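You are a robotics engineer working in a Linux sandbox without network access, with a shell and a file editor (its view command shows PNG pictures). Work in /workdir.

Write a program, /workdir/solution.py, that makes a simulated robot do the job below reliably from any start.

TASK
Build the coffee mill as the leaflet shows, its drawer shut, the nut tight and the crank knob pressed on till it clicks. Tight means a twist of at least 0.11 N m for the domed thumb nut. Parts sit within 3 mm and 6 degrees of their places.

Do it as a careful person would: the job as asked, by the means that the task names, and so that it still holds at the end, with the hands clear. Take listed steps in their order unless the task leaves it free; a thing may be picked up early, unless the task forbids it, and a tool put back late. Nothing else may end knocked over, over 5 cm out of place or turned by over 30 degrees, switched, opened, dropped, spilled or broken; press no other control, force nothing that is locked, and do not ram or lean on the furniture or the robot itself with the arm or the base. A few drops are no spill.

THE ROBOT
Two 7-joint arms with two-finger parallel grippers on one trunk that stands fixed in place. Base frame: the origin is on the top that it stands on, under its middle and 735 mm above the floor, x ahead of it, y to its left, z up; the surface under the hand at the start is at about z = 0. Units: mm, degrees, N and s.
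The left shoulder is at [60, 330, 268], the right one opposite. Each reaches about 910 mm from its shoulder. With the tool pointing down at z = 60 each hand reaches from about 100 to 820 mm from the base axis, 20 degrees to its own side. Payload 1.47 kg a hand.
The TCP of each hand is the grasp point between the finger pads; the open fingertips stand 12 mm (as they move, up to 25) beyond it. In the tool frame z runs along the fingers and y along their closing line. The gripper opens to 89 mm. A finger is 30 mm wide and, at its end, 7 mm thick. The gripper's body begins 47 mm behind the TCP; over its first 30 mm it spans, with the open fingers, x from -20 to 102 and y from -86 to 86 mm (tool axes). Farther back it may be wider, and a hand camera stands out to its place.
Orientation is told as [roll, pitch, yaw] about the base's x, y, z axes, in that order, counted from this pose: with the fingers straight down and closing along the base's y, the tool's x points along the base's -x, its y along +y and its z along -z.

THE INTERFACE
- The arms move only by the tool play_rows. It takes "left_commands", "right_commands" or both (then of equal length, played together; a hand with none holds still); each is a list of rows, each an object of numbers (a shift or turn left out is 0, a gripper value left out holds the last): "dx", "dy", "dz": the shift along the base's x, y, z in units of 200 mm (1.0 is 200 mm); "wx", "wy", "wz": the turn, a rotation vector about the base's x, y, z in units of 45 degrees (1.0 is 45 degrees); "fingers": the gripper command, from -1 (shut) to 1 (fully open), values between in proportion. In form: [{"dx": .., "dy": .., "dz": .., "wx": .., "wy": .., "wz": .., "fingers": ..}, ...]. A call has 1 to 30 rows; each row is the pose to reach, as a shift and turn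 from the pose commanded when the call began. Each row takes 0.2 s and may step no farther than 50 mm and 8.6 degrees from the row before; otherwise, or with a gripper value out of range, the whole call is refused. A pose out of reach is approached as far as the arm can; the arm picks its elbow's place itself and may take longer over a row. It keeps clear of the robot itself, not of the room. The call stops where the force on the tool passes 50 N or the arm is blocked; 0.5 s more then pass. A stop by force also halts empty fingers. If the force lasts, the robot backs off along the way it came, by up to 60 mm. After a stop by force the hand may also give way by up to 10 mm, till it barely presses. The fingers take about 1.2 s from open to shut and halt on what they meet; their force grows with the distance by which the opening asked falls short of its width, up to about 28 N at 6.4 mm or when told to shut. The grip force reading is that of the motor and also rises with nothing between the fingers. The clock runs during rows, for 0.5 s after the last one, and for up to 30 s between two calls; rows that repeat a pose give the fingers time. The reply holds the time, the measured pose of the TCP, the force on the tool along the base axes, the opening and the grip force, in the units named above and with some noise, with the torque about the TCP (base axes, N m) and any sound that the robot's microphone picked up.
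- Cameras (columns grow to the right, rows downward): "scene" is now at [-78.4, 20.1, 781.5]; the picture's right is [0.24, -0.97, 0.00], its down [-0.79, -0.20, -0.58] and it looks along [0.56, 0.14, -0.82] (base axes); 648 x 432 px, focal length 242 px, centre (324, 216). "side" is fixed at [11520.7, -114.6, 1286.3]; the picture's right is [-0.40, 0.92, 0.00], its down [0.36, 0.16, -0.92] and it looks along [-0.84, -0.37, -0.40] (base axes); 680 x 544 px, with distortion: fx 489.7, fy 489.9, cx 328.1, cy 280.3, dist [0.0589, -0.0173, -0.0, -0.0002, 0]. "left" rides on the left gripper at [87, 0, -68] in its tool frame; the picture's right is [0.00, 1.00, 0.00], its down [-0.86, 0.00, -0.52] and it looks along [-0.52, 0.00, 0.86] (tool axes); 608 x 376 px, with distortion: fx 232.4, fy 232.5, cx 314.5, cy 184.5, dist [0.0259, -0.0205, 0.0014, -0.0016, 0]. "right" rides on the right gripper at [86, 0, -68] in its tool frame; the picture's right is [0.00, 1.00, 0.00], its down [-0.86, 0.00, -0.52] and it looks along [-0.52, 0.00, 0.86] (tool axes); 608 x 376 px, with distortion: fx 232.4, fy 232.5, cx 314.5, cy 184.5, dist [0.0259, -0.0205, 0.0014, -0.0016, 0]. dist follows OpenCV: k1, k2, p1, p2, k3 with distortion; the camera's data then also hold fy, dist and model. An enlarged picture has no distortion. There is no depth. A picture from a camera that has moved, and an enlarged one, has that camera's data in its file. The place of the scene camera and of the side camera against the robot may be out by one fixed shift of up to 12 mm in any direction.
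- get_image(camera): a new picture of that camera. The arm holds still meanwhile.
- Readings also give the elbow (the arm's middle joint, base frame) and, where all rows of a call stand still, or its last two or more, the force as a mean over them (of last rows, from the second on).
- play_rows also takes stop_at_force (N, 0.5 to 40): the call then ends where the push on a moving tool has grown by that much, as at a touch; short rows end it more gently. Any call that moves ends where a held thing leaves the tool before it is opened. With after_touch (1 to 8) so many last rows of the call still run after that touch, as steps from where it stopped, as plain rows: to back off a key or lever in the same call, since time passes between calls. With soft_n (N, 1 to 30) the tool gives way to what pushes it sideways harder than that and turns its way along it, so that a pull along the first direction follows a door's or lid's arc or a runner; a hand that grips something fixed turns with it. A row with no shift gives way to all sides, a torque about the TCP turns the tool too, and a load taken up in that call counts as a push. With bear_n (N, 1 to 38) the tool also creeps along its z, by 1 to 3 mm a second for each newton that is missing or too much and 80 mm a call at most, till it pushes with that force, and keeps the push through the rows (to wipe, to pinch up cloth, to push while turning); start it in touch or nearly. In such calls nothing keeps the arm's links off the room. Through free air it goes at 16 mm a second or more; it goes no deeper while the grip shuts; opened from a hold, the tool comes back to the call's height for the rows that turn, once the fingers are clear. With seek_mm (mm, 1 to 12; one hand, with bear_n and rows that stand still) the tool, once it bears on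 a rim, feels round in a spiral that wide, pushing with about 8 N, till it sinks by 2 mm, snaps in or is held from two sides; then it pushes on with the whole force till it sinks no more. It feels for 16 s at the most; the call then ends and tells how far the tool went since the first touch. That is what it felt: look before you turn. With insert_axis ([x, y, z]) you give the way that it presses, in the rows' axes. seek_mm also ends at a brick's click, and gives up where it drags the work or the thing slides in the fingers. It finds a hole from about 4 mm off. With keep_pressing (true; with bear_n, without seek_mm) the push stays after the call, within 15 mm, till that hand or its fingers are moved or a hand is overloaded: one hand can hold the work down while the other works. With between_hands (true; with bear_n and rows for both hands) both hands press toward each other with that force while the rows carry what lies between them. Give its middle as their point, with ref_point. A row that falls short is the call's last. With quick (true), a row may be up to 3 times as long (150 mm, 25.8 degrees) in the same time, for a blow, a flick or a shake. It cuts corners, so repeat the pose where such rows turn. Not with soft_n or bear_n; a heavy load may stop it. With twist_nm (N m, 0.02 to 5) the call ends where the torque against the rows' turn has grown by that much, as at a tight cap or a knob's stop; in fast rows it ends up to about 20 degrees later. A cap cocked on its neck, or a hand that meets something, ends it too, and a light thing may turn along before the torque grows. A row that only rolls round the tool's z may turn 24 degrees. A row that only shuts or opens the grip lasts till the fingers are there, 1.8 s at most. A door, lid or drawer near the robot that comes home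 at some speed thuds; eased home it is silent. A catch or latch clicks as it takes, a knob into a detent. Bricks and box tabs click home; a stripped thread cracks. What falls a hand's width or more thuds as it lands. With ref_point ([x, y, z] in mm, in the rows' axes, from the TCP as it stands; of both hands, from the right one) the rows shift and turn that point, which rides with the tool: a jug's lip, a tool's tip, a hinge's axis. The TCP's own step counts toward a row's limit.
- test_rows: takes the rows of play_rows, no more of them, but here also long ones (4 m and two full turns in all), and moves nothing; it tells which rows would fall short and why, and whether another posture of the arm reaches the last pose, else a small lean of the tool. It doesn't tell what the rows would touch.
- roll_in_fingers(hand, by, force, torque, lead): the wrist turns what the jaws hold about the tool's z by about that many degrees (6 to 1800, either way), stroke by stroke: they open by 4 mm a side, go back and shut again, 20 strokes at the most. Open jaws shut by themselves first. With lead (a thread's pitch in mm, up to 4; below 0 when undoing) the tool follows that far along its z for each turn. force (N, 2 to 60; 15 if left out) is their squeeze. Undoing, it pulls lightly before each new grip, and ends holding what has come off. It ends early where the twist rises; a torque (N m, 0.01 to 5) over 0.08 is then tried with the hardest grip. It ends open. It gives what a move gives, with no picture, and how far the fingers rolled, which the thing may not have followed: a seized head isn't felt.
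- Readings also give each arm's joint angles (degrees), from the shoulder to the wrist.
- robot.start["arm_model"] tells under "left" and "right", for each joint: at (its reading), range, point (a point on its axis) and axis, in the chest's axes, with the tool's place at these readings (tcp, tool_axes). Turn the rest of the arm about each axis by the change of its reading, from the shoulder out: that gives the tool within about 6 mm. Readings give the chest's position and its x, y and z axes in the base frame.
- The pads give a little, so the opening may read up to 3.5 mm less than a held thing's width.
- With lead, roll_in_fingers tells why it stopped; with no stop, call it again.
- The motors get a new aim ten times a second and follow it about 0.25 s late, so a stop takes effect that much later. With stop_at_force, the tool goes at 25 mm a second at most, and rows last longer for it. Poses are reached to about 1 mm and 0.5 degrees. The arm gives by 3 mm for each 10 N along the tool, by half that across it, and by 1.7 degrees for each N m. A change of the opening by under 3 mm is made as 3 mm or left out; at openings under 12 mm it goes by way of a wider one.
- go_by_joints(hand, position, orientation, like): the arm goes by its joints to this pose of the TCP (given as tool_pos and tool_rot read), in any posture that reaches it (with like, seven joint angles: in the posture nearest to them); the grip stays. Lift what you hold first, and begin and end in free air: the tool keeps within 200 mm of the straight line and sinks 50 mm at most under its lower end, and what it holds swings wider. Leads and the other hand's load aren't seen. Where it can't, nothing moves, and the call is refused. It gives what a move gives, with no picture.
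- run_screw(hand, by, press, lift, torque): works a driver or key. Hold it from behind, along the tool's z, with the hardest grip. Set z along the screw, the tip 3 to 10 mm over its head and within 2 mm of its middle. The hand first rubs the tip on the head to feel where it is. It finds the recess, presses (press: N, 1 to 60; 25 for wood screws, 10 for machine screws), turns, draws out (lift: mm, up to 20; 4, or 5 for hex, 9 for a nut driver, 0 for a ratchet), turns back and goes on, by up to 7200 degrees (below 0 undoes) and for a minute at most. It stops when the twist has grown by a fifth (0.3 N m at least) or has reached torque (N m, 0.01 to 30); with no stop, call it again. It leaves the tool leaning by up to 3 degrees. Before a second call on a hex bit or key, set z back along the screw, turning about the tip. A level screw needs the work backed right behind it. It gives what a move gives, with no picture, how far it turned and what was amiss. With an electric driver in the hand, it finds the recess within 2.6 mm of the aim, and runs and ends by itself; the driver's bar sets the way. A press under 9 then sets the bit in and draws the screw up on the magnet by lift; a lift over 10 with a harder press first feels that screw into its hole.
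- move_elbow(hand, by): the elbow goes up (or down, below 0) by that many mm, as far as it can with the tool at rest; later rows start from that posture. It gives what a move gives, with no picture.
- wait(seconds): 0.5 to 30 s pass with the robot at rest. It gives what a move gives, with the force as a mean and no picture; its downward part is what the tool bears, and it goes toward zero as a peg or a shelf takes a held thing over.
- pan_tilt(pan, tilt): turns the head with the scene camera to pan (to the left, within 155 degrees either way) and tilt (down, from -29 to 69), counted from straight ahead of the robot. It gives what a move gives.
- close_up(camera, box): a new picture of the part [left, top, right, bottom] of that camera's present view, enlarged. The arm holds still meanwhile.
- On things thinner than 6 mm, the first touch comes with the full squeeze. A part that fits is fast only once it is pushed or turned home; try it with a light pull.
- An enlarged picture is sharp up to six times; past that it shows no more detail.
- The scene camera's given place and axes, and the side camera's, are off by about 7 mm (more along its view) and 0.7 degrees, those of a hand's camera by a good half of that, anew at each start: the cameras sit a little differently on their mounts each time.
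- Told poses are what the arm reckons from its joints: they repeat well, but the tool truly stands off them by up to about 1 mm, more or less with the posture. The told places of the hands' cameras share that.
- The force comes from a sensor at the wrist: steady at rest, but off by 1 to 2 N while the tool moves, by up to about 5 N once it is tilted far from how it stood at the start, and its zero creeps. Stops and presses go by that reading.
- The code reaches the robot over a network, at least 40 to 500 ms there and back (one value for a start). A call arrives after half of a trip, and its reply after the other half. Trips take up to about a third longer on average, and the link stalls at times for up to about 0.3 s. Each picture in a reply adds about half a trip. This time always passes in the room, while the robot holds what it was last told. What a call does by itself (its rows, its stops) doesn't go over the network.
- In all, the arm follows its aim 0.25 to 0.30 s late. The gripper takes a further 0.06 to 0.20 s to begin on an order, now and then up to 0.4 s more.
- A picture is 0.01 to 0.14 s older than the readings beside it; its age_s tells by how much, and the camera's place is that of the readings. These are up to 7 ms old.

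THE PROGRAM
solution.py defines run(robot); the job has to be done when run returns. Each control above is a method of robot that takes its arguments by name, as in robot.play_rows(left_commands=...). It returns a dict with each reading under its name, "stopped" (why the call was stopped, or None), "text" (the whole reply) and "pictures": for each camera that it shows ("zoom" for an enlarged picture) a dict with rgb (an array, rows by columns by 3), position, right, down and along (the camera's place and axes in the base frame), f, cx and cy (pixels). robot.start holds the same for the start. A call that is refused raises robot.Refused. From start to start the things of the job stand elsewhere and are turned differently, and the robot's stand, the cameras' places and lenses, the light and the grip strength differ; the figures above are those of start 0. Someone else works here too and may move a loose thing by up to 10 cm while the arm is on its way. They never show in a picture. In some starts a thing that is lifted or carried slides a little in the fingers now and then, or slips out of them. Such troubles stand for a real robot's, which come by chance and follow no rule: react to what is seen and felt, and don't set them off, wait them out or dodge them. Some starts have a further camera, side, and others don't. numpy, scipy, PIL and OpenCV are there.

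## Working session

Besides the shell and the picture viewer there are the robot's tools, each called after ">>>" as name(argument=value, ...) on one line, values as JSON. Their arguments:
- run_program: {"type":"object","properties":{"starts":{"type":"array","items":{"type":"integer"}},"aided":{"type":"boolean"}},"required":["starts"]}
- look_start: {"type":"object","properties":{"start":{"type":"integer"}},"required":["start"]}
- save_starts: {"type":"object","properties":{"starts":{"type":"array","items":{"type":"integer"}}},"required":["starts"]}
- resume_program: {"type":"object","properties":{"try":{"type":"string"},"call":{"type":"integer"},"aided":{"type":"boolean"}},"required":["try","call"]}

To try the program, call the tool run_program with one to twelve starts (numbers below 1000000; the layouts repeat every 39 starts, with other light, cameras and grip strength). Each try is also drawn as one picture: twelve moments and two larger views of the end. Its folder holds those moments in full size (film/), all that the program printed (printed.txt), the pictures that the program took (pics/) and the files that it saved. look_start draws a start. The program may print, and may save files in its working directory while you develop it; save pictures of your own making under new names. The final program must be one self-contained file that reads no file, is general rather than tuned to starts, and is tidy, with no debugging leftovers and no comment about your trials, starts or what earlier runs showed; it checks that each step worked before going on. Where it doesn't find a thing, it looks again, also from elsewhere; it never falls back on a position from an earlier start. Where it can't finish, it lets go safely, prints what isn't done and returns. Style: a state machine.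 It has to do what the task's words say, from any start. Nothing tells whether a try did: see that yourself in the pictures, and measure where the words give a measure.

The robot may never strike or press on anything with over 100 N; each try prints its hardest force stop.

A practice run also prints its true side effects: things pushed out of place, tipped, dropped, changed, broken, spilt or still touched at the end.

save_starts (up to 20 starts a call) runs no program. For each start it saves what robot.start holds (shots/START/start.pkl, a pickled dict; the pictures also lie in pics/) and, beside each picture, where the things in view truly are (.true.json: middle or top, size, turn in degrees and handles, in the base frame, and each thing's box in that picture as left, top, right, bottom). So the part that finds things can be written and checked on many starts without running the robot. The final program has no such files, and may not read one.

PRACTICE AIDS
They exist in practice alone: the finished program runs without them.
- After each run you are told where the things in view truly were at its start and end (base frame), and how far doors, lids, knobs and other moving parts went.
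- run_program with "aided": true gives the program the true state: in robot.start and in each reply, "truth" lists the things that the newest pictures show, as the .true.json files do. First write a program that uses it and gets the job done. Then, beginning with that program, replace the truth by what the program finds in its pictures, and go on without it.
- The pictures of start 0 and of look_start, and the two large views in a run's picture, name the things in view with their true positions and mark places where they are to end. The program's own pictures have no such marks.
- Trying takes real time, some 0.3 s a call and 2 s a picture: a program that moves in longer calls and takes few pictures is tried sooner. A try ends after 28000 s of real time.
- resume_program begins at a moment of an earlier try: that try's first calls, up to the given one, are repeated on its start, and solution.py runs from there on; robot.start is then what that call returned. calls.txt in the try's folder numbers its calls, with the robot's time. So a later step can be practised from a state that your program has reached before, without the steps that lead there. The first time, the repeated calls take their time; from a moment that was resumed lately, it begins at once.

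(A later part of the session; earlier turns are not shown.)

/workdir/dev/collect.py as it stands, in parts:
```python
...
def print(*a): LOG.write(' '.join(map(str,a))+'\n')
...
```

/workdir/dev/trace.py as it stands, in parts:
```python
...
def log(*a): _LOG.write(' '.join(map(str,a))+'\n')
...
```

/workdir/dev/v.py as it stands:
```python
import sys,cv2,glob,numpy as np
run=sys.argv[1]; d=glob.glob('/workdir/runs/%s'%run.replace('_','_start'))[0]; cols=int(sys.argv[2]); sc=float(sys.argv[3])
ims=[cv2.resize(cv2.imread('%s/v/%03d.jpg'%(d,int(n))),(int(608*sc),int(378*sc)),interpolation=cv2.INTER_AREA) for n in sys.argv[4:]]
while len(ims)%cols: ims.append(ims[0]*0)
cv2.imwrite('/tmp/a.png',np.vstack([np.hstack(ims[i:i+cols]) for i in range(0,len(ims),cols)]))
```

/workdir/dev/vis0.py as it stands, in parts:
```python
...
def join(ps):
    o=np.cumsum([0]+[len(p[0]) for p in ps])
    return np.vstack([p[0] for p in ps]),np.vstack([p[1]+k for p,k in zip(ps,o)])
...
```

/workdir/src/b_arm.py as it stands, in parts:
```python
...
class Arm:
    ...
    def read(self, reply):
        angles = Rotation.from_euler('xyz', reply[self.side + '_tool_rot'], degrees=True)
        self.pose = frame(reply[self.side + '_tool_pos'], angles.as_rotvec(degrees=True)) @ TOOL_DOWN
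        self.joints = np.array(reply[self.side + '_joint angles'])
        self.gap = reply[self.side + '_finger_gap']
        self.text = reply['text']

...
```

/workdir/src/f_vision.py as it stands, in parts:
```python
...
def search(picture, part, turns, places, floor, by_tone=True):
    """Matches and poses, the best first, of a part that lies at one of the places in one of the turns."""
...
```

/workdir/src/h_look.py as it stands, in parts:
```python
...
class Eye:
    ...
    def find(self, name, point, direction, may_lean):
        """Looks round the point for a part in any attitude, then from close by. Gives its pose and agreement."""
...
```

>>> run_program(starts=[500,503,506,509,512,515,518,521,524,527,530,533], aided=true)

```text
start 500: the program ran to its end; ended at 1173 s after 515 calls; force stops 0; side effects: none; picture: runs/052_start500/film.png
truly, at the start (base frame, mm): grounds drawer middle [350.0, -299.0, 34.0], turned -178.0 degrees; mill spindle middle [385.0, -108.0, 73.0], turned 0.0 degrees; cone burr middle [209.0, -102.0, 22.0], turned 46.0 degrees; ring burr middle [252.0, -263.0, 24.0], turned 112.0 degrees; bean hopper middle [715.0, -108.0, 31.0], turned 0.0 degrees; copper hopper lid middle [845.0, -138.0, 21.0], turned 0.0 degrees; setting ring middle [481.0, -335.0, 13.0], turned -167.0 degrees; mill crank middle [601.0, -323.0, 22.0], turned -32.0 degrees; domed thumb nut middle [697.0, -197.0, 19.0], turned -96.0 degrees; wooden crank knob middle [514.0, -276.0, 21.0], turned -144.0 degrees; coffee mill leaflet middle [545.0, 63.0, 142.0], turned 0.0 degrees; inlaid mill case middle [545.0, -152.0, 58.0], turned 0.0 degrees; coffee mill board middle [545.0, -108.0, 14.0], turned 0.0 degrees
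truly, at the end (base frame, mm): grounds drawer middle [545.0, -171.0, 44.0], turned 0.0 degrees; mill spindle middle [545.0, -152.0, 134.0], turned 172.0 degrees; cone burr middle [544.0, -152.0, 103.0], turned 140.0 degrees; ring burr middle [545.0, -152.0, 102.0], turned 160.0 degrees; bean hopper middle [544.0, -152.0, 129.0], turned -8.0 degrees; copper hopper lid middle [545.0, -153.0, 157.0], turned -68.0 degrees; setting ring middle [545.0, -153.0, 173.0], turned -136.0 degrees; mill crank middle [584.0, -153.0, 191.0], turned 0.0 degrees; domed thumb nut middle [546.0, -152.0, 196.0], turned 2.0 degrees; wooden crank knob middle [624.0, -153.0, 203.0], turned 86.0 degrees
The coffee mill is built.

start 503: the program ran to its end; ended at 1190 s after 496 calls; force stops 0; side effects: none; picture: runs/052_start503/film.png
truly, at the start (base frame, mm): grounds drawer middle [200.0, -219.0, 34.0], turned -172.0 degrees; mill spindle middle [385.0, -158.0, 73.0], turned 0.0 degrees; cone burr middle [249.0, -116.0, 22.0], turned 126.0 degrees; ring burr middle [258.0, -349.0, 24.0], turned 40.0 degrees; bean hopper middle [713.0, -177.0, 31.0], turned 166.0 degrees; copper hopper lid middle [866.0, -184.0, 21.0], turned 75.0 degrees; setting ring middle [448.0, -314.0, 13.0], turned 137.0 degrees; mill crank middle [635.0, -327.0, 22.0], turned 152.0 degrees; domed thumb nut middle [741.0, -421.0, 19.0], turned 45.0 degrees; wooden crank knob middle [550.0, -350.0, 21.0], turned 40.0 degrees; coffee mill leaflet middle [545.0, 13.0, 142.0], turned 0.0 degrees; inlaid mill case middle [545.0, -202.0, 58.0], turned 0.0 degrees; coffee mill board middle [545.0, -158.0, 14.0], turned 0.0 degrees
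truly, at the end (base frame, mm): grounds drawer middle [546.0, -221.0, 44.0], turned 0.0 degrees; mill spindle middle [545.0, -202.0, 134.0], turned 173.0 degrees; cone burr middle [544.0, -202.0, 103.0], turned 95.0 degrees; ring burr middle [544.0, -202.0, 102.0], turned -75.0 degrees; bean hopper middle [543.0, -202.0, 129.0], turned 169.0 degrees; copper hopper lid middle [544.0, -202.0, 157.0], turned 11.0 degrees; setting ring middle [545.0, -202.0, 173.0], turned 35.0 degrees; mill crank middle [584.0, -202.0, 191.0], turned 1.0 degrees; domed thumb nut middle [545.0, -202.0, 196.0], turned -109.0 degrees; wooden crank knob middle [624.0, -201.0, 203.0], turned -134.0 degrees
The coffee mill is built.

start 506: the program ran to its end; ended at 1488 s after 690 calls; force stops 0; side effects: none; picture: runs/052_start506/film.png
truly, at the start (base frame, mm): grounds drawer middle [309.0, -331.0, 34.0], turned -52.0 degrees; mill spindle middle [385.0, -108.0, 73.0], turned 0.0 degrees; cone burr middle [273.0, -74.0, 22.0], turned 108.0 degrees; ring burr middle [394.0, -192.0, 24.0], turned -120.0 degrees; bean hopper middle [704.0, -126.0, 31.0], turned -170.0 degrees; copper hopper lid middle [862.0, -82.0, 21.0], turned -127.0 degrees; setting ring middle [494.0, -370.0, 13.0], turned -115.0 degrees; mill crank middle [855.0, -348.0, 22.0], turned 101.0 degrees; domed thumb nut middle [570.0, -276.0, 19.0], turned 139.0 degrees; wooden crank knob middle [574.0, -333.0, 21.0], turned -142.0 degrees; coffee mill leaflet middle [545.0, 63.0, 142.0], turned 0.0 degrees; inlaid mill case middle [545.0, -152.0, 58.0], turned 0.0 degrees; coffee mill board middle [545.0, -108.0, 14.0], turned 0.0 degrees
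truly, at the end (base frame, mm): grounds drawer middle [546.0, -171.0, 44.0], turned 0.0 degrees; mill spindle middle [545.0, -154.0, 134.0], turned 171.0 degrees; cone burr middle [545.0, -154.0, 103.0], turned 130.0 degrees; ring burr middle [545.0, -153.0, 102.0], turned -111.0 degrees; bean hopper middle [545.0, -153.0, 129.0], turned -155.0 degrees; copper hopper lid middle [544.0, -154.0, 157.0], turned 141.0 degrees; setting ring middle [544.0, -154.0, 173.0], turned -84.0 degrees; mill crank middle [584.0, -155.0, 191.0], turned -1.0 degrees; domed thumb nut middle [545.0, -154.0, 196.0], turned 141.0 degrees; wooden crank knob middle [623.0, -156.0, 204.0], turned -91.0 degrees
The coffee mill is built.

start 509: the program ran to its end; ended at 1356 s after 589 calls; force stops 0; side effects: none; picture: runs/052_start509/film.png
truly, at the start (base frame, mm): grounds drawer middle [403.0, -336.0, 34.0], turned -92.0 degrees; mill spindle middle [385.0, -158.0, 73.0], turned 0.0 degrees; cone burr middle [215.0, -195.0, 22.0], turned -124.0 degrees; ring burr middle [285.0, -241.0, 24.0], turned 52.0 degrees; bean hopper middle [693.0, -175.0, 31.0], turned 72.0 degrees; copper hopper lid middle [866.0, -179.0, 21.0], turned -22.0 degrees; setting ring middle [592.0, -400.0, 13.0], turned -11.0 degrees; mill crank middle [898.0, -351.0, 22.0], turned 154.0 degrees; domed thumb nut middle [672.0, -327.0, 19.0], turned -170.0 degrees; wooden crank knob middle [630.0, -297.0, 21.0], turned -76.0 degrees; coffee mill leaflet middle [545.0, 13.0, 142.0], turned 0.0 degrees; inlaid mill case middle [545.0, -202.0, 58.0], turned 0.0 degrees; coffee mill board middle [545.0, -158.0, 14.0], turned 0.0 degrees
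truly, at the end (base frame, mm): grounds drawer middle [544.0, -221.0, 44.0], turned 0.0 degrees; mill spindle middle [544.0, -202.0, 134.0], turned 174.0 degrees; cone burr middle [545.0, -202.0, 103.0], turned -28.0 degrees; ring burr middle [544.0, -203.0, 102.0], turned 83.0 degrees; bean hopper middle [544.0, -202.0, 129.0], turned -74.0 degrees; copper hopper lid middle [544.0, -202.0, 157.0], turned -88.0 degrees; setting ring middle [544.0, -202.0, 173.0], turned 169.0 degrees; mill crank middle [583.0, -202.0, 191.0], turned 1.0 degrees; domed thumb nut middle [545.0, -202.0, 196.0], turned 37.0 degrees; wooden crank knob middle [623.0, -201.0, 204.0], turned -107.0 degrees
The coffee mill is built.

start 512: the program ran to its end; ended at 1240 s after 486 calls; force stops 0; side effects: none; picture: runs/052_start512/film.png
truly, at the start (base frame, mm): grounds drawer middle [545.0, -294.0, 34.0], turned -155.0 degrees; mill spindle middle [385.0, -108.0, 73.0], turned 0.0 degrees; cone burr middle [251.0, -124.0, 22.0], turned 64.0 degrees; ring burr middle [379.0, -277.0, 24.0], turned -106.0 degrees; bean hopper middle [715.0, -108.0, 31.0], turned 0.0 degrees; copper hopper lid middle [876.0, -49.0, 21.0], turned -118.0 degrees; setting ring middle [643.0, -334.0, 13.0], turned 9.0 degrees; mill crank middle [828.0, -212.0, 22.0], turned -149.0 degrees; domed thumb nut middle [639.0, -212.0, 19.0], turned 100.0 degrees; wooden crank knob middle [919.0, -279.0, 21.0], turned -146.0 degrees; coffee mill leaflet middle [545.0, 63.0, 142.0], turned 0.0 degrees; inlaid mill case middle [545.0, -152.0, 58.0], turned 0.0 degrees
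truly, at the end (base frame, mm): grounds drawer middle [546.0, -171.0, 44.0], turned 0.0 degrees; mill spindle middle [544.0, -153.0, 133.0], turned 172.0 degrees; cone burr middle [545.0, -153.0, 103.0], turned 166.0 degrees; ring burr middle [545.0, -153.0, 102.0], turned -73.0 degrees; bean hopper middle [544.0, -153.0, 129.0], turned -10.0 degrees; copper hopper lid middle [544.0, -153.0, 157.0], turned -83.0 degrees; setting ring middle [544.0, -152.0, 173.0], turned 38.0 degrees; mill crank middle [583.0, -153.0, 191.0], turned -1.0 degrees; domed thumb nut middle [544.0, -153.0, 196.0], turned 128.0 degrees; wooden crank knob middle [623.0, -154.0, 204.0], turned -122.0 degrees
The coffee mill is built.

start 515: the program ran to its end; ended at 1186 s after 568 calls; force stops 0; side effects: none; picture: runs/052_start515/film.png
truly, at the start (base frame, mm): grounds drawer middle [688.0, 205.0, 34.0], turned -164.0 degrees; mill spindle middle [715.0, 108.0, 73.0], turned -180.0 degrees; cone burr middle [785.0, 97.0, 22.0], turned -112.0 degrees; ring burr middle [919.0, 262.0, 24.0], turned 18.0 degrees; bean hopper middle [385.0, 108.0, 31.0], turned -180.0 degrees; copper hopper lid middle [246.0, 89.0, 21.0], turned 14.0 degrees; setting ring middle [388.0, 256.0, 13.0], turned -144.0 degrees; mill crank middle [473.0, 314.0, 22.0], turned 10.0 degrees; domed thumb nut middle [279.0, 179.0, 19.0], turned 173.0 degrees; wooden crank knob middle [194.0, 208.0, 21.0], turned 169.0 degrees; coffee mill leaflet middle [555.0, -63.0, 142.0], turned 180.0 degrees
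truly, at the end (base frame, mm): grounds drawer middle [556.0, 171.0, 44.0], turned -180.0 degrees; mill spindle middle [555.0, 154.0, 134.0], turned 172.0 degrees; cone burr middle [556.0, 154.0, 103.0], turned 161.0 degrees; ring burr middle [556.0, 154.0, 102.0], turned -66.0 degrees; bean hopper middle [556.0, 154.0, 129.0], turned 157.0 degrees; copper hopper lid middle [556.0, 155.0, 157.0], turned 54.0 degrees; setting ring middle [555.0, 155.0, 173.0], turned -39.0 degrees; mill crank middle [516.0, 155.0, 191.0], turned 180.0 degrees; domed thumb nut middle [555.0, 155.0, 196.0], turned 102.0 degrees; wooden crank knob middle [477.0, 155.0, 203.0], turned -130.0 degrees
The coffee mill is built.

start 518: the program ran to its end; ended at 1036 s after 465 calls; force stops 0; side effects: none; picture: runs/052_start518/film.png
truly, at the start (base frame, mm): grounds drawer middle [414.0, -321.0, 34.0], turned -29.0 degrees; mill spindle middle [385.0, -108.0, 73.0], turned 0.0 degrees; cone burr middle [220.0, -108.0, 22.0], turned 173.0 degrees; ring burr middle [249.0, -246.0, 24.0], turned 10.0 degrees; bean hopper middle [715.0, -108.0, 31.0], turned 0.0 degrees; copper hopper lid middle [875.0, -109.0, 21.0], turned -124.0 degrees; setting ring middle [823.0, -317.0, 13.0], turned -78.0 degrees; mill crank middle [552.0, -298.0, 22.0], turned -77.0 degrees; domed thumb nut middle [617.0, -361.0, 19.0], turned 66.0 degrees; wooden crank knob middle [614.0, -259.0, 21.0], turned 33.0 degrees; coffee mill leaflet middle [545.0, 63.0, 142.0], turned 0.0 degrees; inlaid mill case middle [545.0, -152.0, 58.0], turned 0.0 degrees; coffee mill board middle [545.0, -108.0, 14.0], turned 0.0 degrees
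truly, at the end (base frame, mm): grounds drawer middle [544.0, -171.0, 44.0], turned 0.0 degrees; mill spindle middle [545.0, -153.0, 134.0], turned 173.0 degrees; cone burr middle [544.0, -154.0, 103.0], turned -85.0 degrees; ring burr middle [544.0, -153.0, 102.0], turned -136.0 degrees; bean hopper middle [544.0, -153.0, 129.0], turned -7.0 degrees; copper hopper lid middle [544.0, -153.0, 157.0], turned 173.0 degrees; setting ring middle [544.0, -153.0, 173.0], turned -27.0 degrees; mill crank middle [583.0, -153.0, 191.0], turned 0.0 degrees; domed thumb nut middle [545.0, -153.0, 196.0], turned -64.0 degrees; wooden crank knob middle [623.0, -153.0, 204.0], turned -78.0 degrees
The coffee mill is built.

start 521: the program ran to its end; ended at 1062 s after 496 calls; force stops 0; side effects: none; picture: runs/052_start521/film.png
truly, at the start (base frame, mm): grounds drawer middle [567.0, 312.0, 34.0], turned -108.0 degrees; mill spindle middle [715.0, 108.0, 73.0], turned 180.0 degrees; cone burr middle [855.0, 111.0, 22.0], turned 81.0 degrees; ring burr middle [727.0, 361.0, 24.0], turned 85.0 degrees; bean hopper middle [370.0, 131.0, 31.0], turned -5.0 degrees; copper hopper lid middle [208.0, 79.0, 21.0], turned 59.0 degrees; setting ring middle [417.0, 363.0, 13.0], turned 80.0 degrees; mill crank middle [301.0, 242.0, 22.0], turned 129.0 degrees; domed thumb nut middle [187.0, 279.0, 19.0], turned -104.0 degrees; wooden crank knob middle [320.0, 354.0, 21.0], turned 138.0 degrees; coffee mill leaflet middle [555.0, -63.0, 142.0], turned 180.0 degrees; inlaid mill case middle [555.0, 152.0, 58.0], turned 180.0 degrees; coffee mill board middle [555.0, 108.0, 14.0], turned 180.0 degrees
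truly, at the end (base frame, mm): grounds drawer middle [554.0, 171.0, 44.0], turned -180.0 degrees; mill spindle middle [555.0, 153.0, 134.0], turned 172.0 degrees; ring burr middle [556.0, 153.0, 102.0], turned -16.0 degrees; bean hopper middle [556.0, 153.0, 129.0], turned -27.0 degrees; copper hopper lid middle [556.0, 153.0, 157.0], turned 97.0 degrees; setting ring middle [556.0, 153.0, 173.0], turned 25.0 degrees; mill crank middle [516.0, 153.0, 191.0], turned -179.0 degrees; domed thumb nut middle [555.0, 153.0, 196.0], turned -12.0 degrees; wooden crank knob middle [477.0, 153.0, 204.0], turned 71.0 degrees
The coffee mill is built.

start 524: the program ran to its end; ended at 1206 s after 569 calls; force stops 0; side effects: none; picture: runs/052_start524/film.png
truly, at the start (base frame, mm): grounds drawer middle [265.0, -301.0, 34.0], turned -4.0 degrees; mill spindle middle [385.0, -108.0, 73.0], turned 0.0 degrees; cone burr middle [218.0, -116.0, 22.0], turned -154.0 degrees; ring burr middle [219.0, -178.0, 24.0], turned 160.0 degrees; bean hopper middle [680.0, -135.0, 31.0], turned -96.0 degrees; copper hopper lid middle [809.0, -138.0, 21.0], turned -140.0 degrees; setting ring middle [647.0, -277.0, 13.0], turned -143.0 degrees; mill crank middle [792.0, -286.0, 22.0], turned -121.0 degrees; domed thumb nut middle [500.0, -264.0, 19.0], turned 61.0 degrees; wooden crank knob middle [590.0, -336.0, 21.0], turned 74.0 degrees; coffee mill leaflet middle [545.0, 63.0, 142.0], turned 0.0 degrees; inlaid mill case middle [545.0, -152.0, 58.0], turned 0.0 degrees; coffee mill board middle [545.0, -108.0, 14.0], turned 0.0 degrees
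truly, at the end (base frame, mm): grounds drawer middle [545.0, -171.0, 44.0], turned 0.0 degrees; mill spindle middle [545.0, -153.0, 134.0], turned 173.0 degrees; bean hopper middle [543.0, -153.0, 129.0], turned -89.0 degrees; copper hopper lid middle [544.0, -153.0, 157.0], turned -112.0 degrees; setting ring middle [544.0, -153.0, 173.0], turned -122.0 degrees; mill crank middle [583.0, -153.0, 191.0], turned 0.0 degrees; domed thumb nut middle [545.0, -153.0, 196.0], turned -173.0 degrees; wooden crank knob middle [623.0, -153.0, 204.0], turned -150.0 degrees
The coffee mill is built.

start 527: the program ran to its end; ended at 1106 s after 576 calls; force stops 0; side effects: none; picture: runs/052_start527/film.png
truly, at the start (base frame, mm): grounds drawer middle [607.0, 307.0, 34.0], turned -125.0 degrees; mill spindle middle [715.0, 108.0, 73.0], turned -180.0 degrees; cone burr middle [810.0, 66.0, 22.0], turned 121.0 degrees; ring burr middle [760.0, 314.0, 24.0], turned 100.0 degrees; bean hopper middle [406.0, 126.0, 31.0], turned 72.0 degrees; copper hopper lid middle [262.0, 106.0, 21.0], turned 11.0 degrees; setting ring middle [208.0, 217.0, 13.0], turned -136.0 degrees; mill crank middle [460.0, 335.0, 22.0], turned -21.0 degrees; domed thumb nut middle [276.0, 188.0, 19.0], turned -104.0 degrees; wooden crank knob middle [340.0, 313.0, 21.0], turned 60.0 degrees; coffee mill leaflet middle [555.0, -62.0, 142.0], turned -180.0 degrees; inlaid mill case middle [555.0, 152.0, 58.0], turned -180.0 degrees; coffee mill board middle [555.0, 108.0, 14.0], turned -180.0 degrees
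truly, at the end (base frame, mm): grounds drawer middle [556.0, 168.0, 44.0], turned -180.0 degrees; mill spindle middle [555.0, 150.0, 134.0], turned 173.0 degrees; cone burr middle [556.0, 151.0, 103.0], turned 49.0 degrees; ring burr middle [556.0, 150.0, 102.0], turned 164.0 degrees; bean hopper middle [556.0, 150.0, 129.0], turned 47.0 degrees; copper hopper lid middle [556.0, 150.0, 157.0], turned 41.0 degrees; setting ring middle [556.0, 150.0, 173.0], turned -39.0 degrees; mill crank middle [516.0, 150.0, 191.0], turned -179.0 degrees; domed thumb nut middle [555.0, 150.0, 196.0], turned -97.0 degrees; wooden crank knob middle [477.0, 149.0, 203.0], turned 88.0 degrees
The coffee mill is built.

start 530: the program ran to its end; ended at 1422 s after 697 calls; force stops 0; side effects: none; picture: runs/052_start530/film.png
truly, at the start (base frame, mm): grounds drawer middle [410.0, -380.0, 34.0], turned -135.0 degrees; mill spindle middle [385.0, -158.0, 73.0], turned 0.0 degrees; cone burr middle [250.0, -88.0, 22.0], turned 7.0 degrees; ring burr middle [213.0, -261.0, 24.0], turned -150.0 degrees; bean hopper middle [689.0, -149.0, 31.0], turned 2.0 degrees; copper hopper lid middle [828.0, -113.0, 21.0], turned -14.0 degrees; setting ring middle [748.0, -383.0, 13.0], turned -59.0 degrees; mill crank middle [746.0, -326.0, 26.0], turned 170.0 degrees; domed thumb nut middle [552.0, -407.0, 19.0], turned 113.0 degrees; wooden crank knob middle [593.0, -347.0, 21.0], turned 146.0 degrees; coffee mill leaflet middle [545.0, 13.0, 142.0], turned 0.0 degrees; inlaid mill case middle [545.0, -202.0, 58.0], turned 0.0 degrees; coffee mill board middle [545.0, -158.0, 14.0], turned 0.0 degrees
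truly, at the end (base frame, mm): grounds drawer middle [546.0, -221.0, 44.0], turned 0.0 degrees; mill spindle middle [545.0, -202.0, 134.0], turned 173.0 degrees; cone burr middle [545.0, -203.0, 103.0], turned 141.0 degrees; ring burr middle [545.0, -204.0, 102.0], turned -104.0 degrees; bean hopper middle [545.0, -203.0, 129.0], turned 1.0 degrees; copper hopper lid middle [545.0, -202.0, 157.0], turned 2.0 degrees; setting ring middle [545.0, -202.0, 173.0], turned -41.0 degrees; mill crank middle [584.0, -202.0, 191.0], turned 0.0 degrees; domed thumb nut middle [546.0, -202.0, 196.0], turned 161.0 degrees; wooden crank knob middle [624.0, -202.0, 203.0], turned -110.0 degrees
The coffee mill is built.

start 533: the program ran to its end; ended at 1129 s after 501 calls; force stops 0; side effects: none; picture: runs/052_start533/film.png
truly, at the start (base frame, mm): grounds drawer middle [182.0, -259.0, 34.0], turned -146.0 degrees; mill spindle middle [385.0, -108.0, 73.0], turned 0.0 degrees; cone burr middle [211.0, -92.0, 22.0], turned 32.0 degrees; ring burr middle [482.0, -278.0, 24.0], turned -145.0 degrees; bean hopper middle [715.0, -108.0, 31.0], turned 0.0 degrees; copper hopper lid middle [876.0, -144.0, 21.0], turned -90.0 degrees; setting ring middle [657.0, -268.0, 13.0], turned 126.0 degrees; mill crank middle [663.0, -327.0, 22.0], turned -116.0 degrees; domed thumb nut middle [679.0, -202.0, 19.0], turned -32.0 degrees; wooden crank knob middle [582.0, -358.0, 21.0], turned -101.0 degrees; coffee mill leaflet middle [545.0, 63.0, 142.0], turned 0.0 degrees; inlaid mill case middle [545.0, -152.0, 58.0], turned 0.0 degrees; coffee mill board middle [545.0, -108.0, 14.0], turned 0.0 degrees
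truly, at the end (base frame, mm): grounds drawer middle [545.0, -171.0, 44.0], turned 0.0 degrees; mill spindle middle [545.0, -153.0, 133.0], turned 172.0 degrees; cone burr middle [545.0, -153.0, 103.0], turned 114.0 degrees; ring burr middle [546.0, -153.0, 102.0], turned 155.0 degrees; bean hopper middle [545.0, -153.0, 129.0], turned -11.0 degrees; copper hopper lid middle [544.0, -153.0, 157.0], turned -136.0 degrees; setting ring middle [544.0, -153.0, 173.0], turned -174.0 degrees; mill crank middle [583.0, -153.0, 191.0], turned 0.0 degrees; domed thumb nut middle [545.0, -153.0, 196.0], turned 85.0 degrees; wooden crank knob middle [623.0, -153.0, 204.0], turned -113.0 degrees
The coffee mill is built.
```

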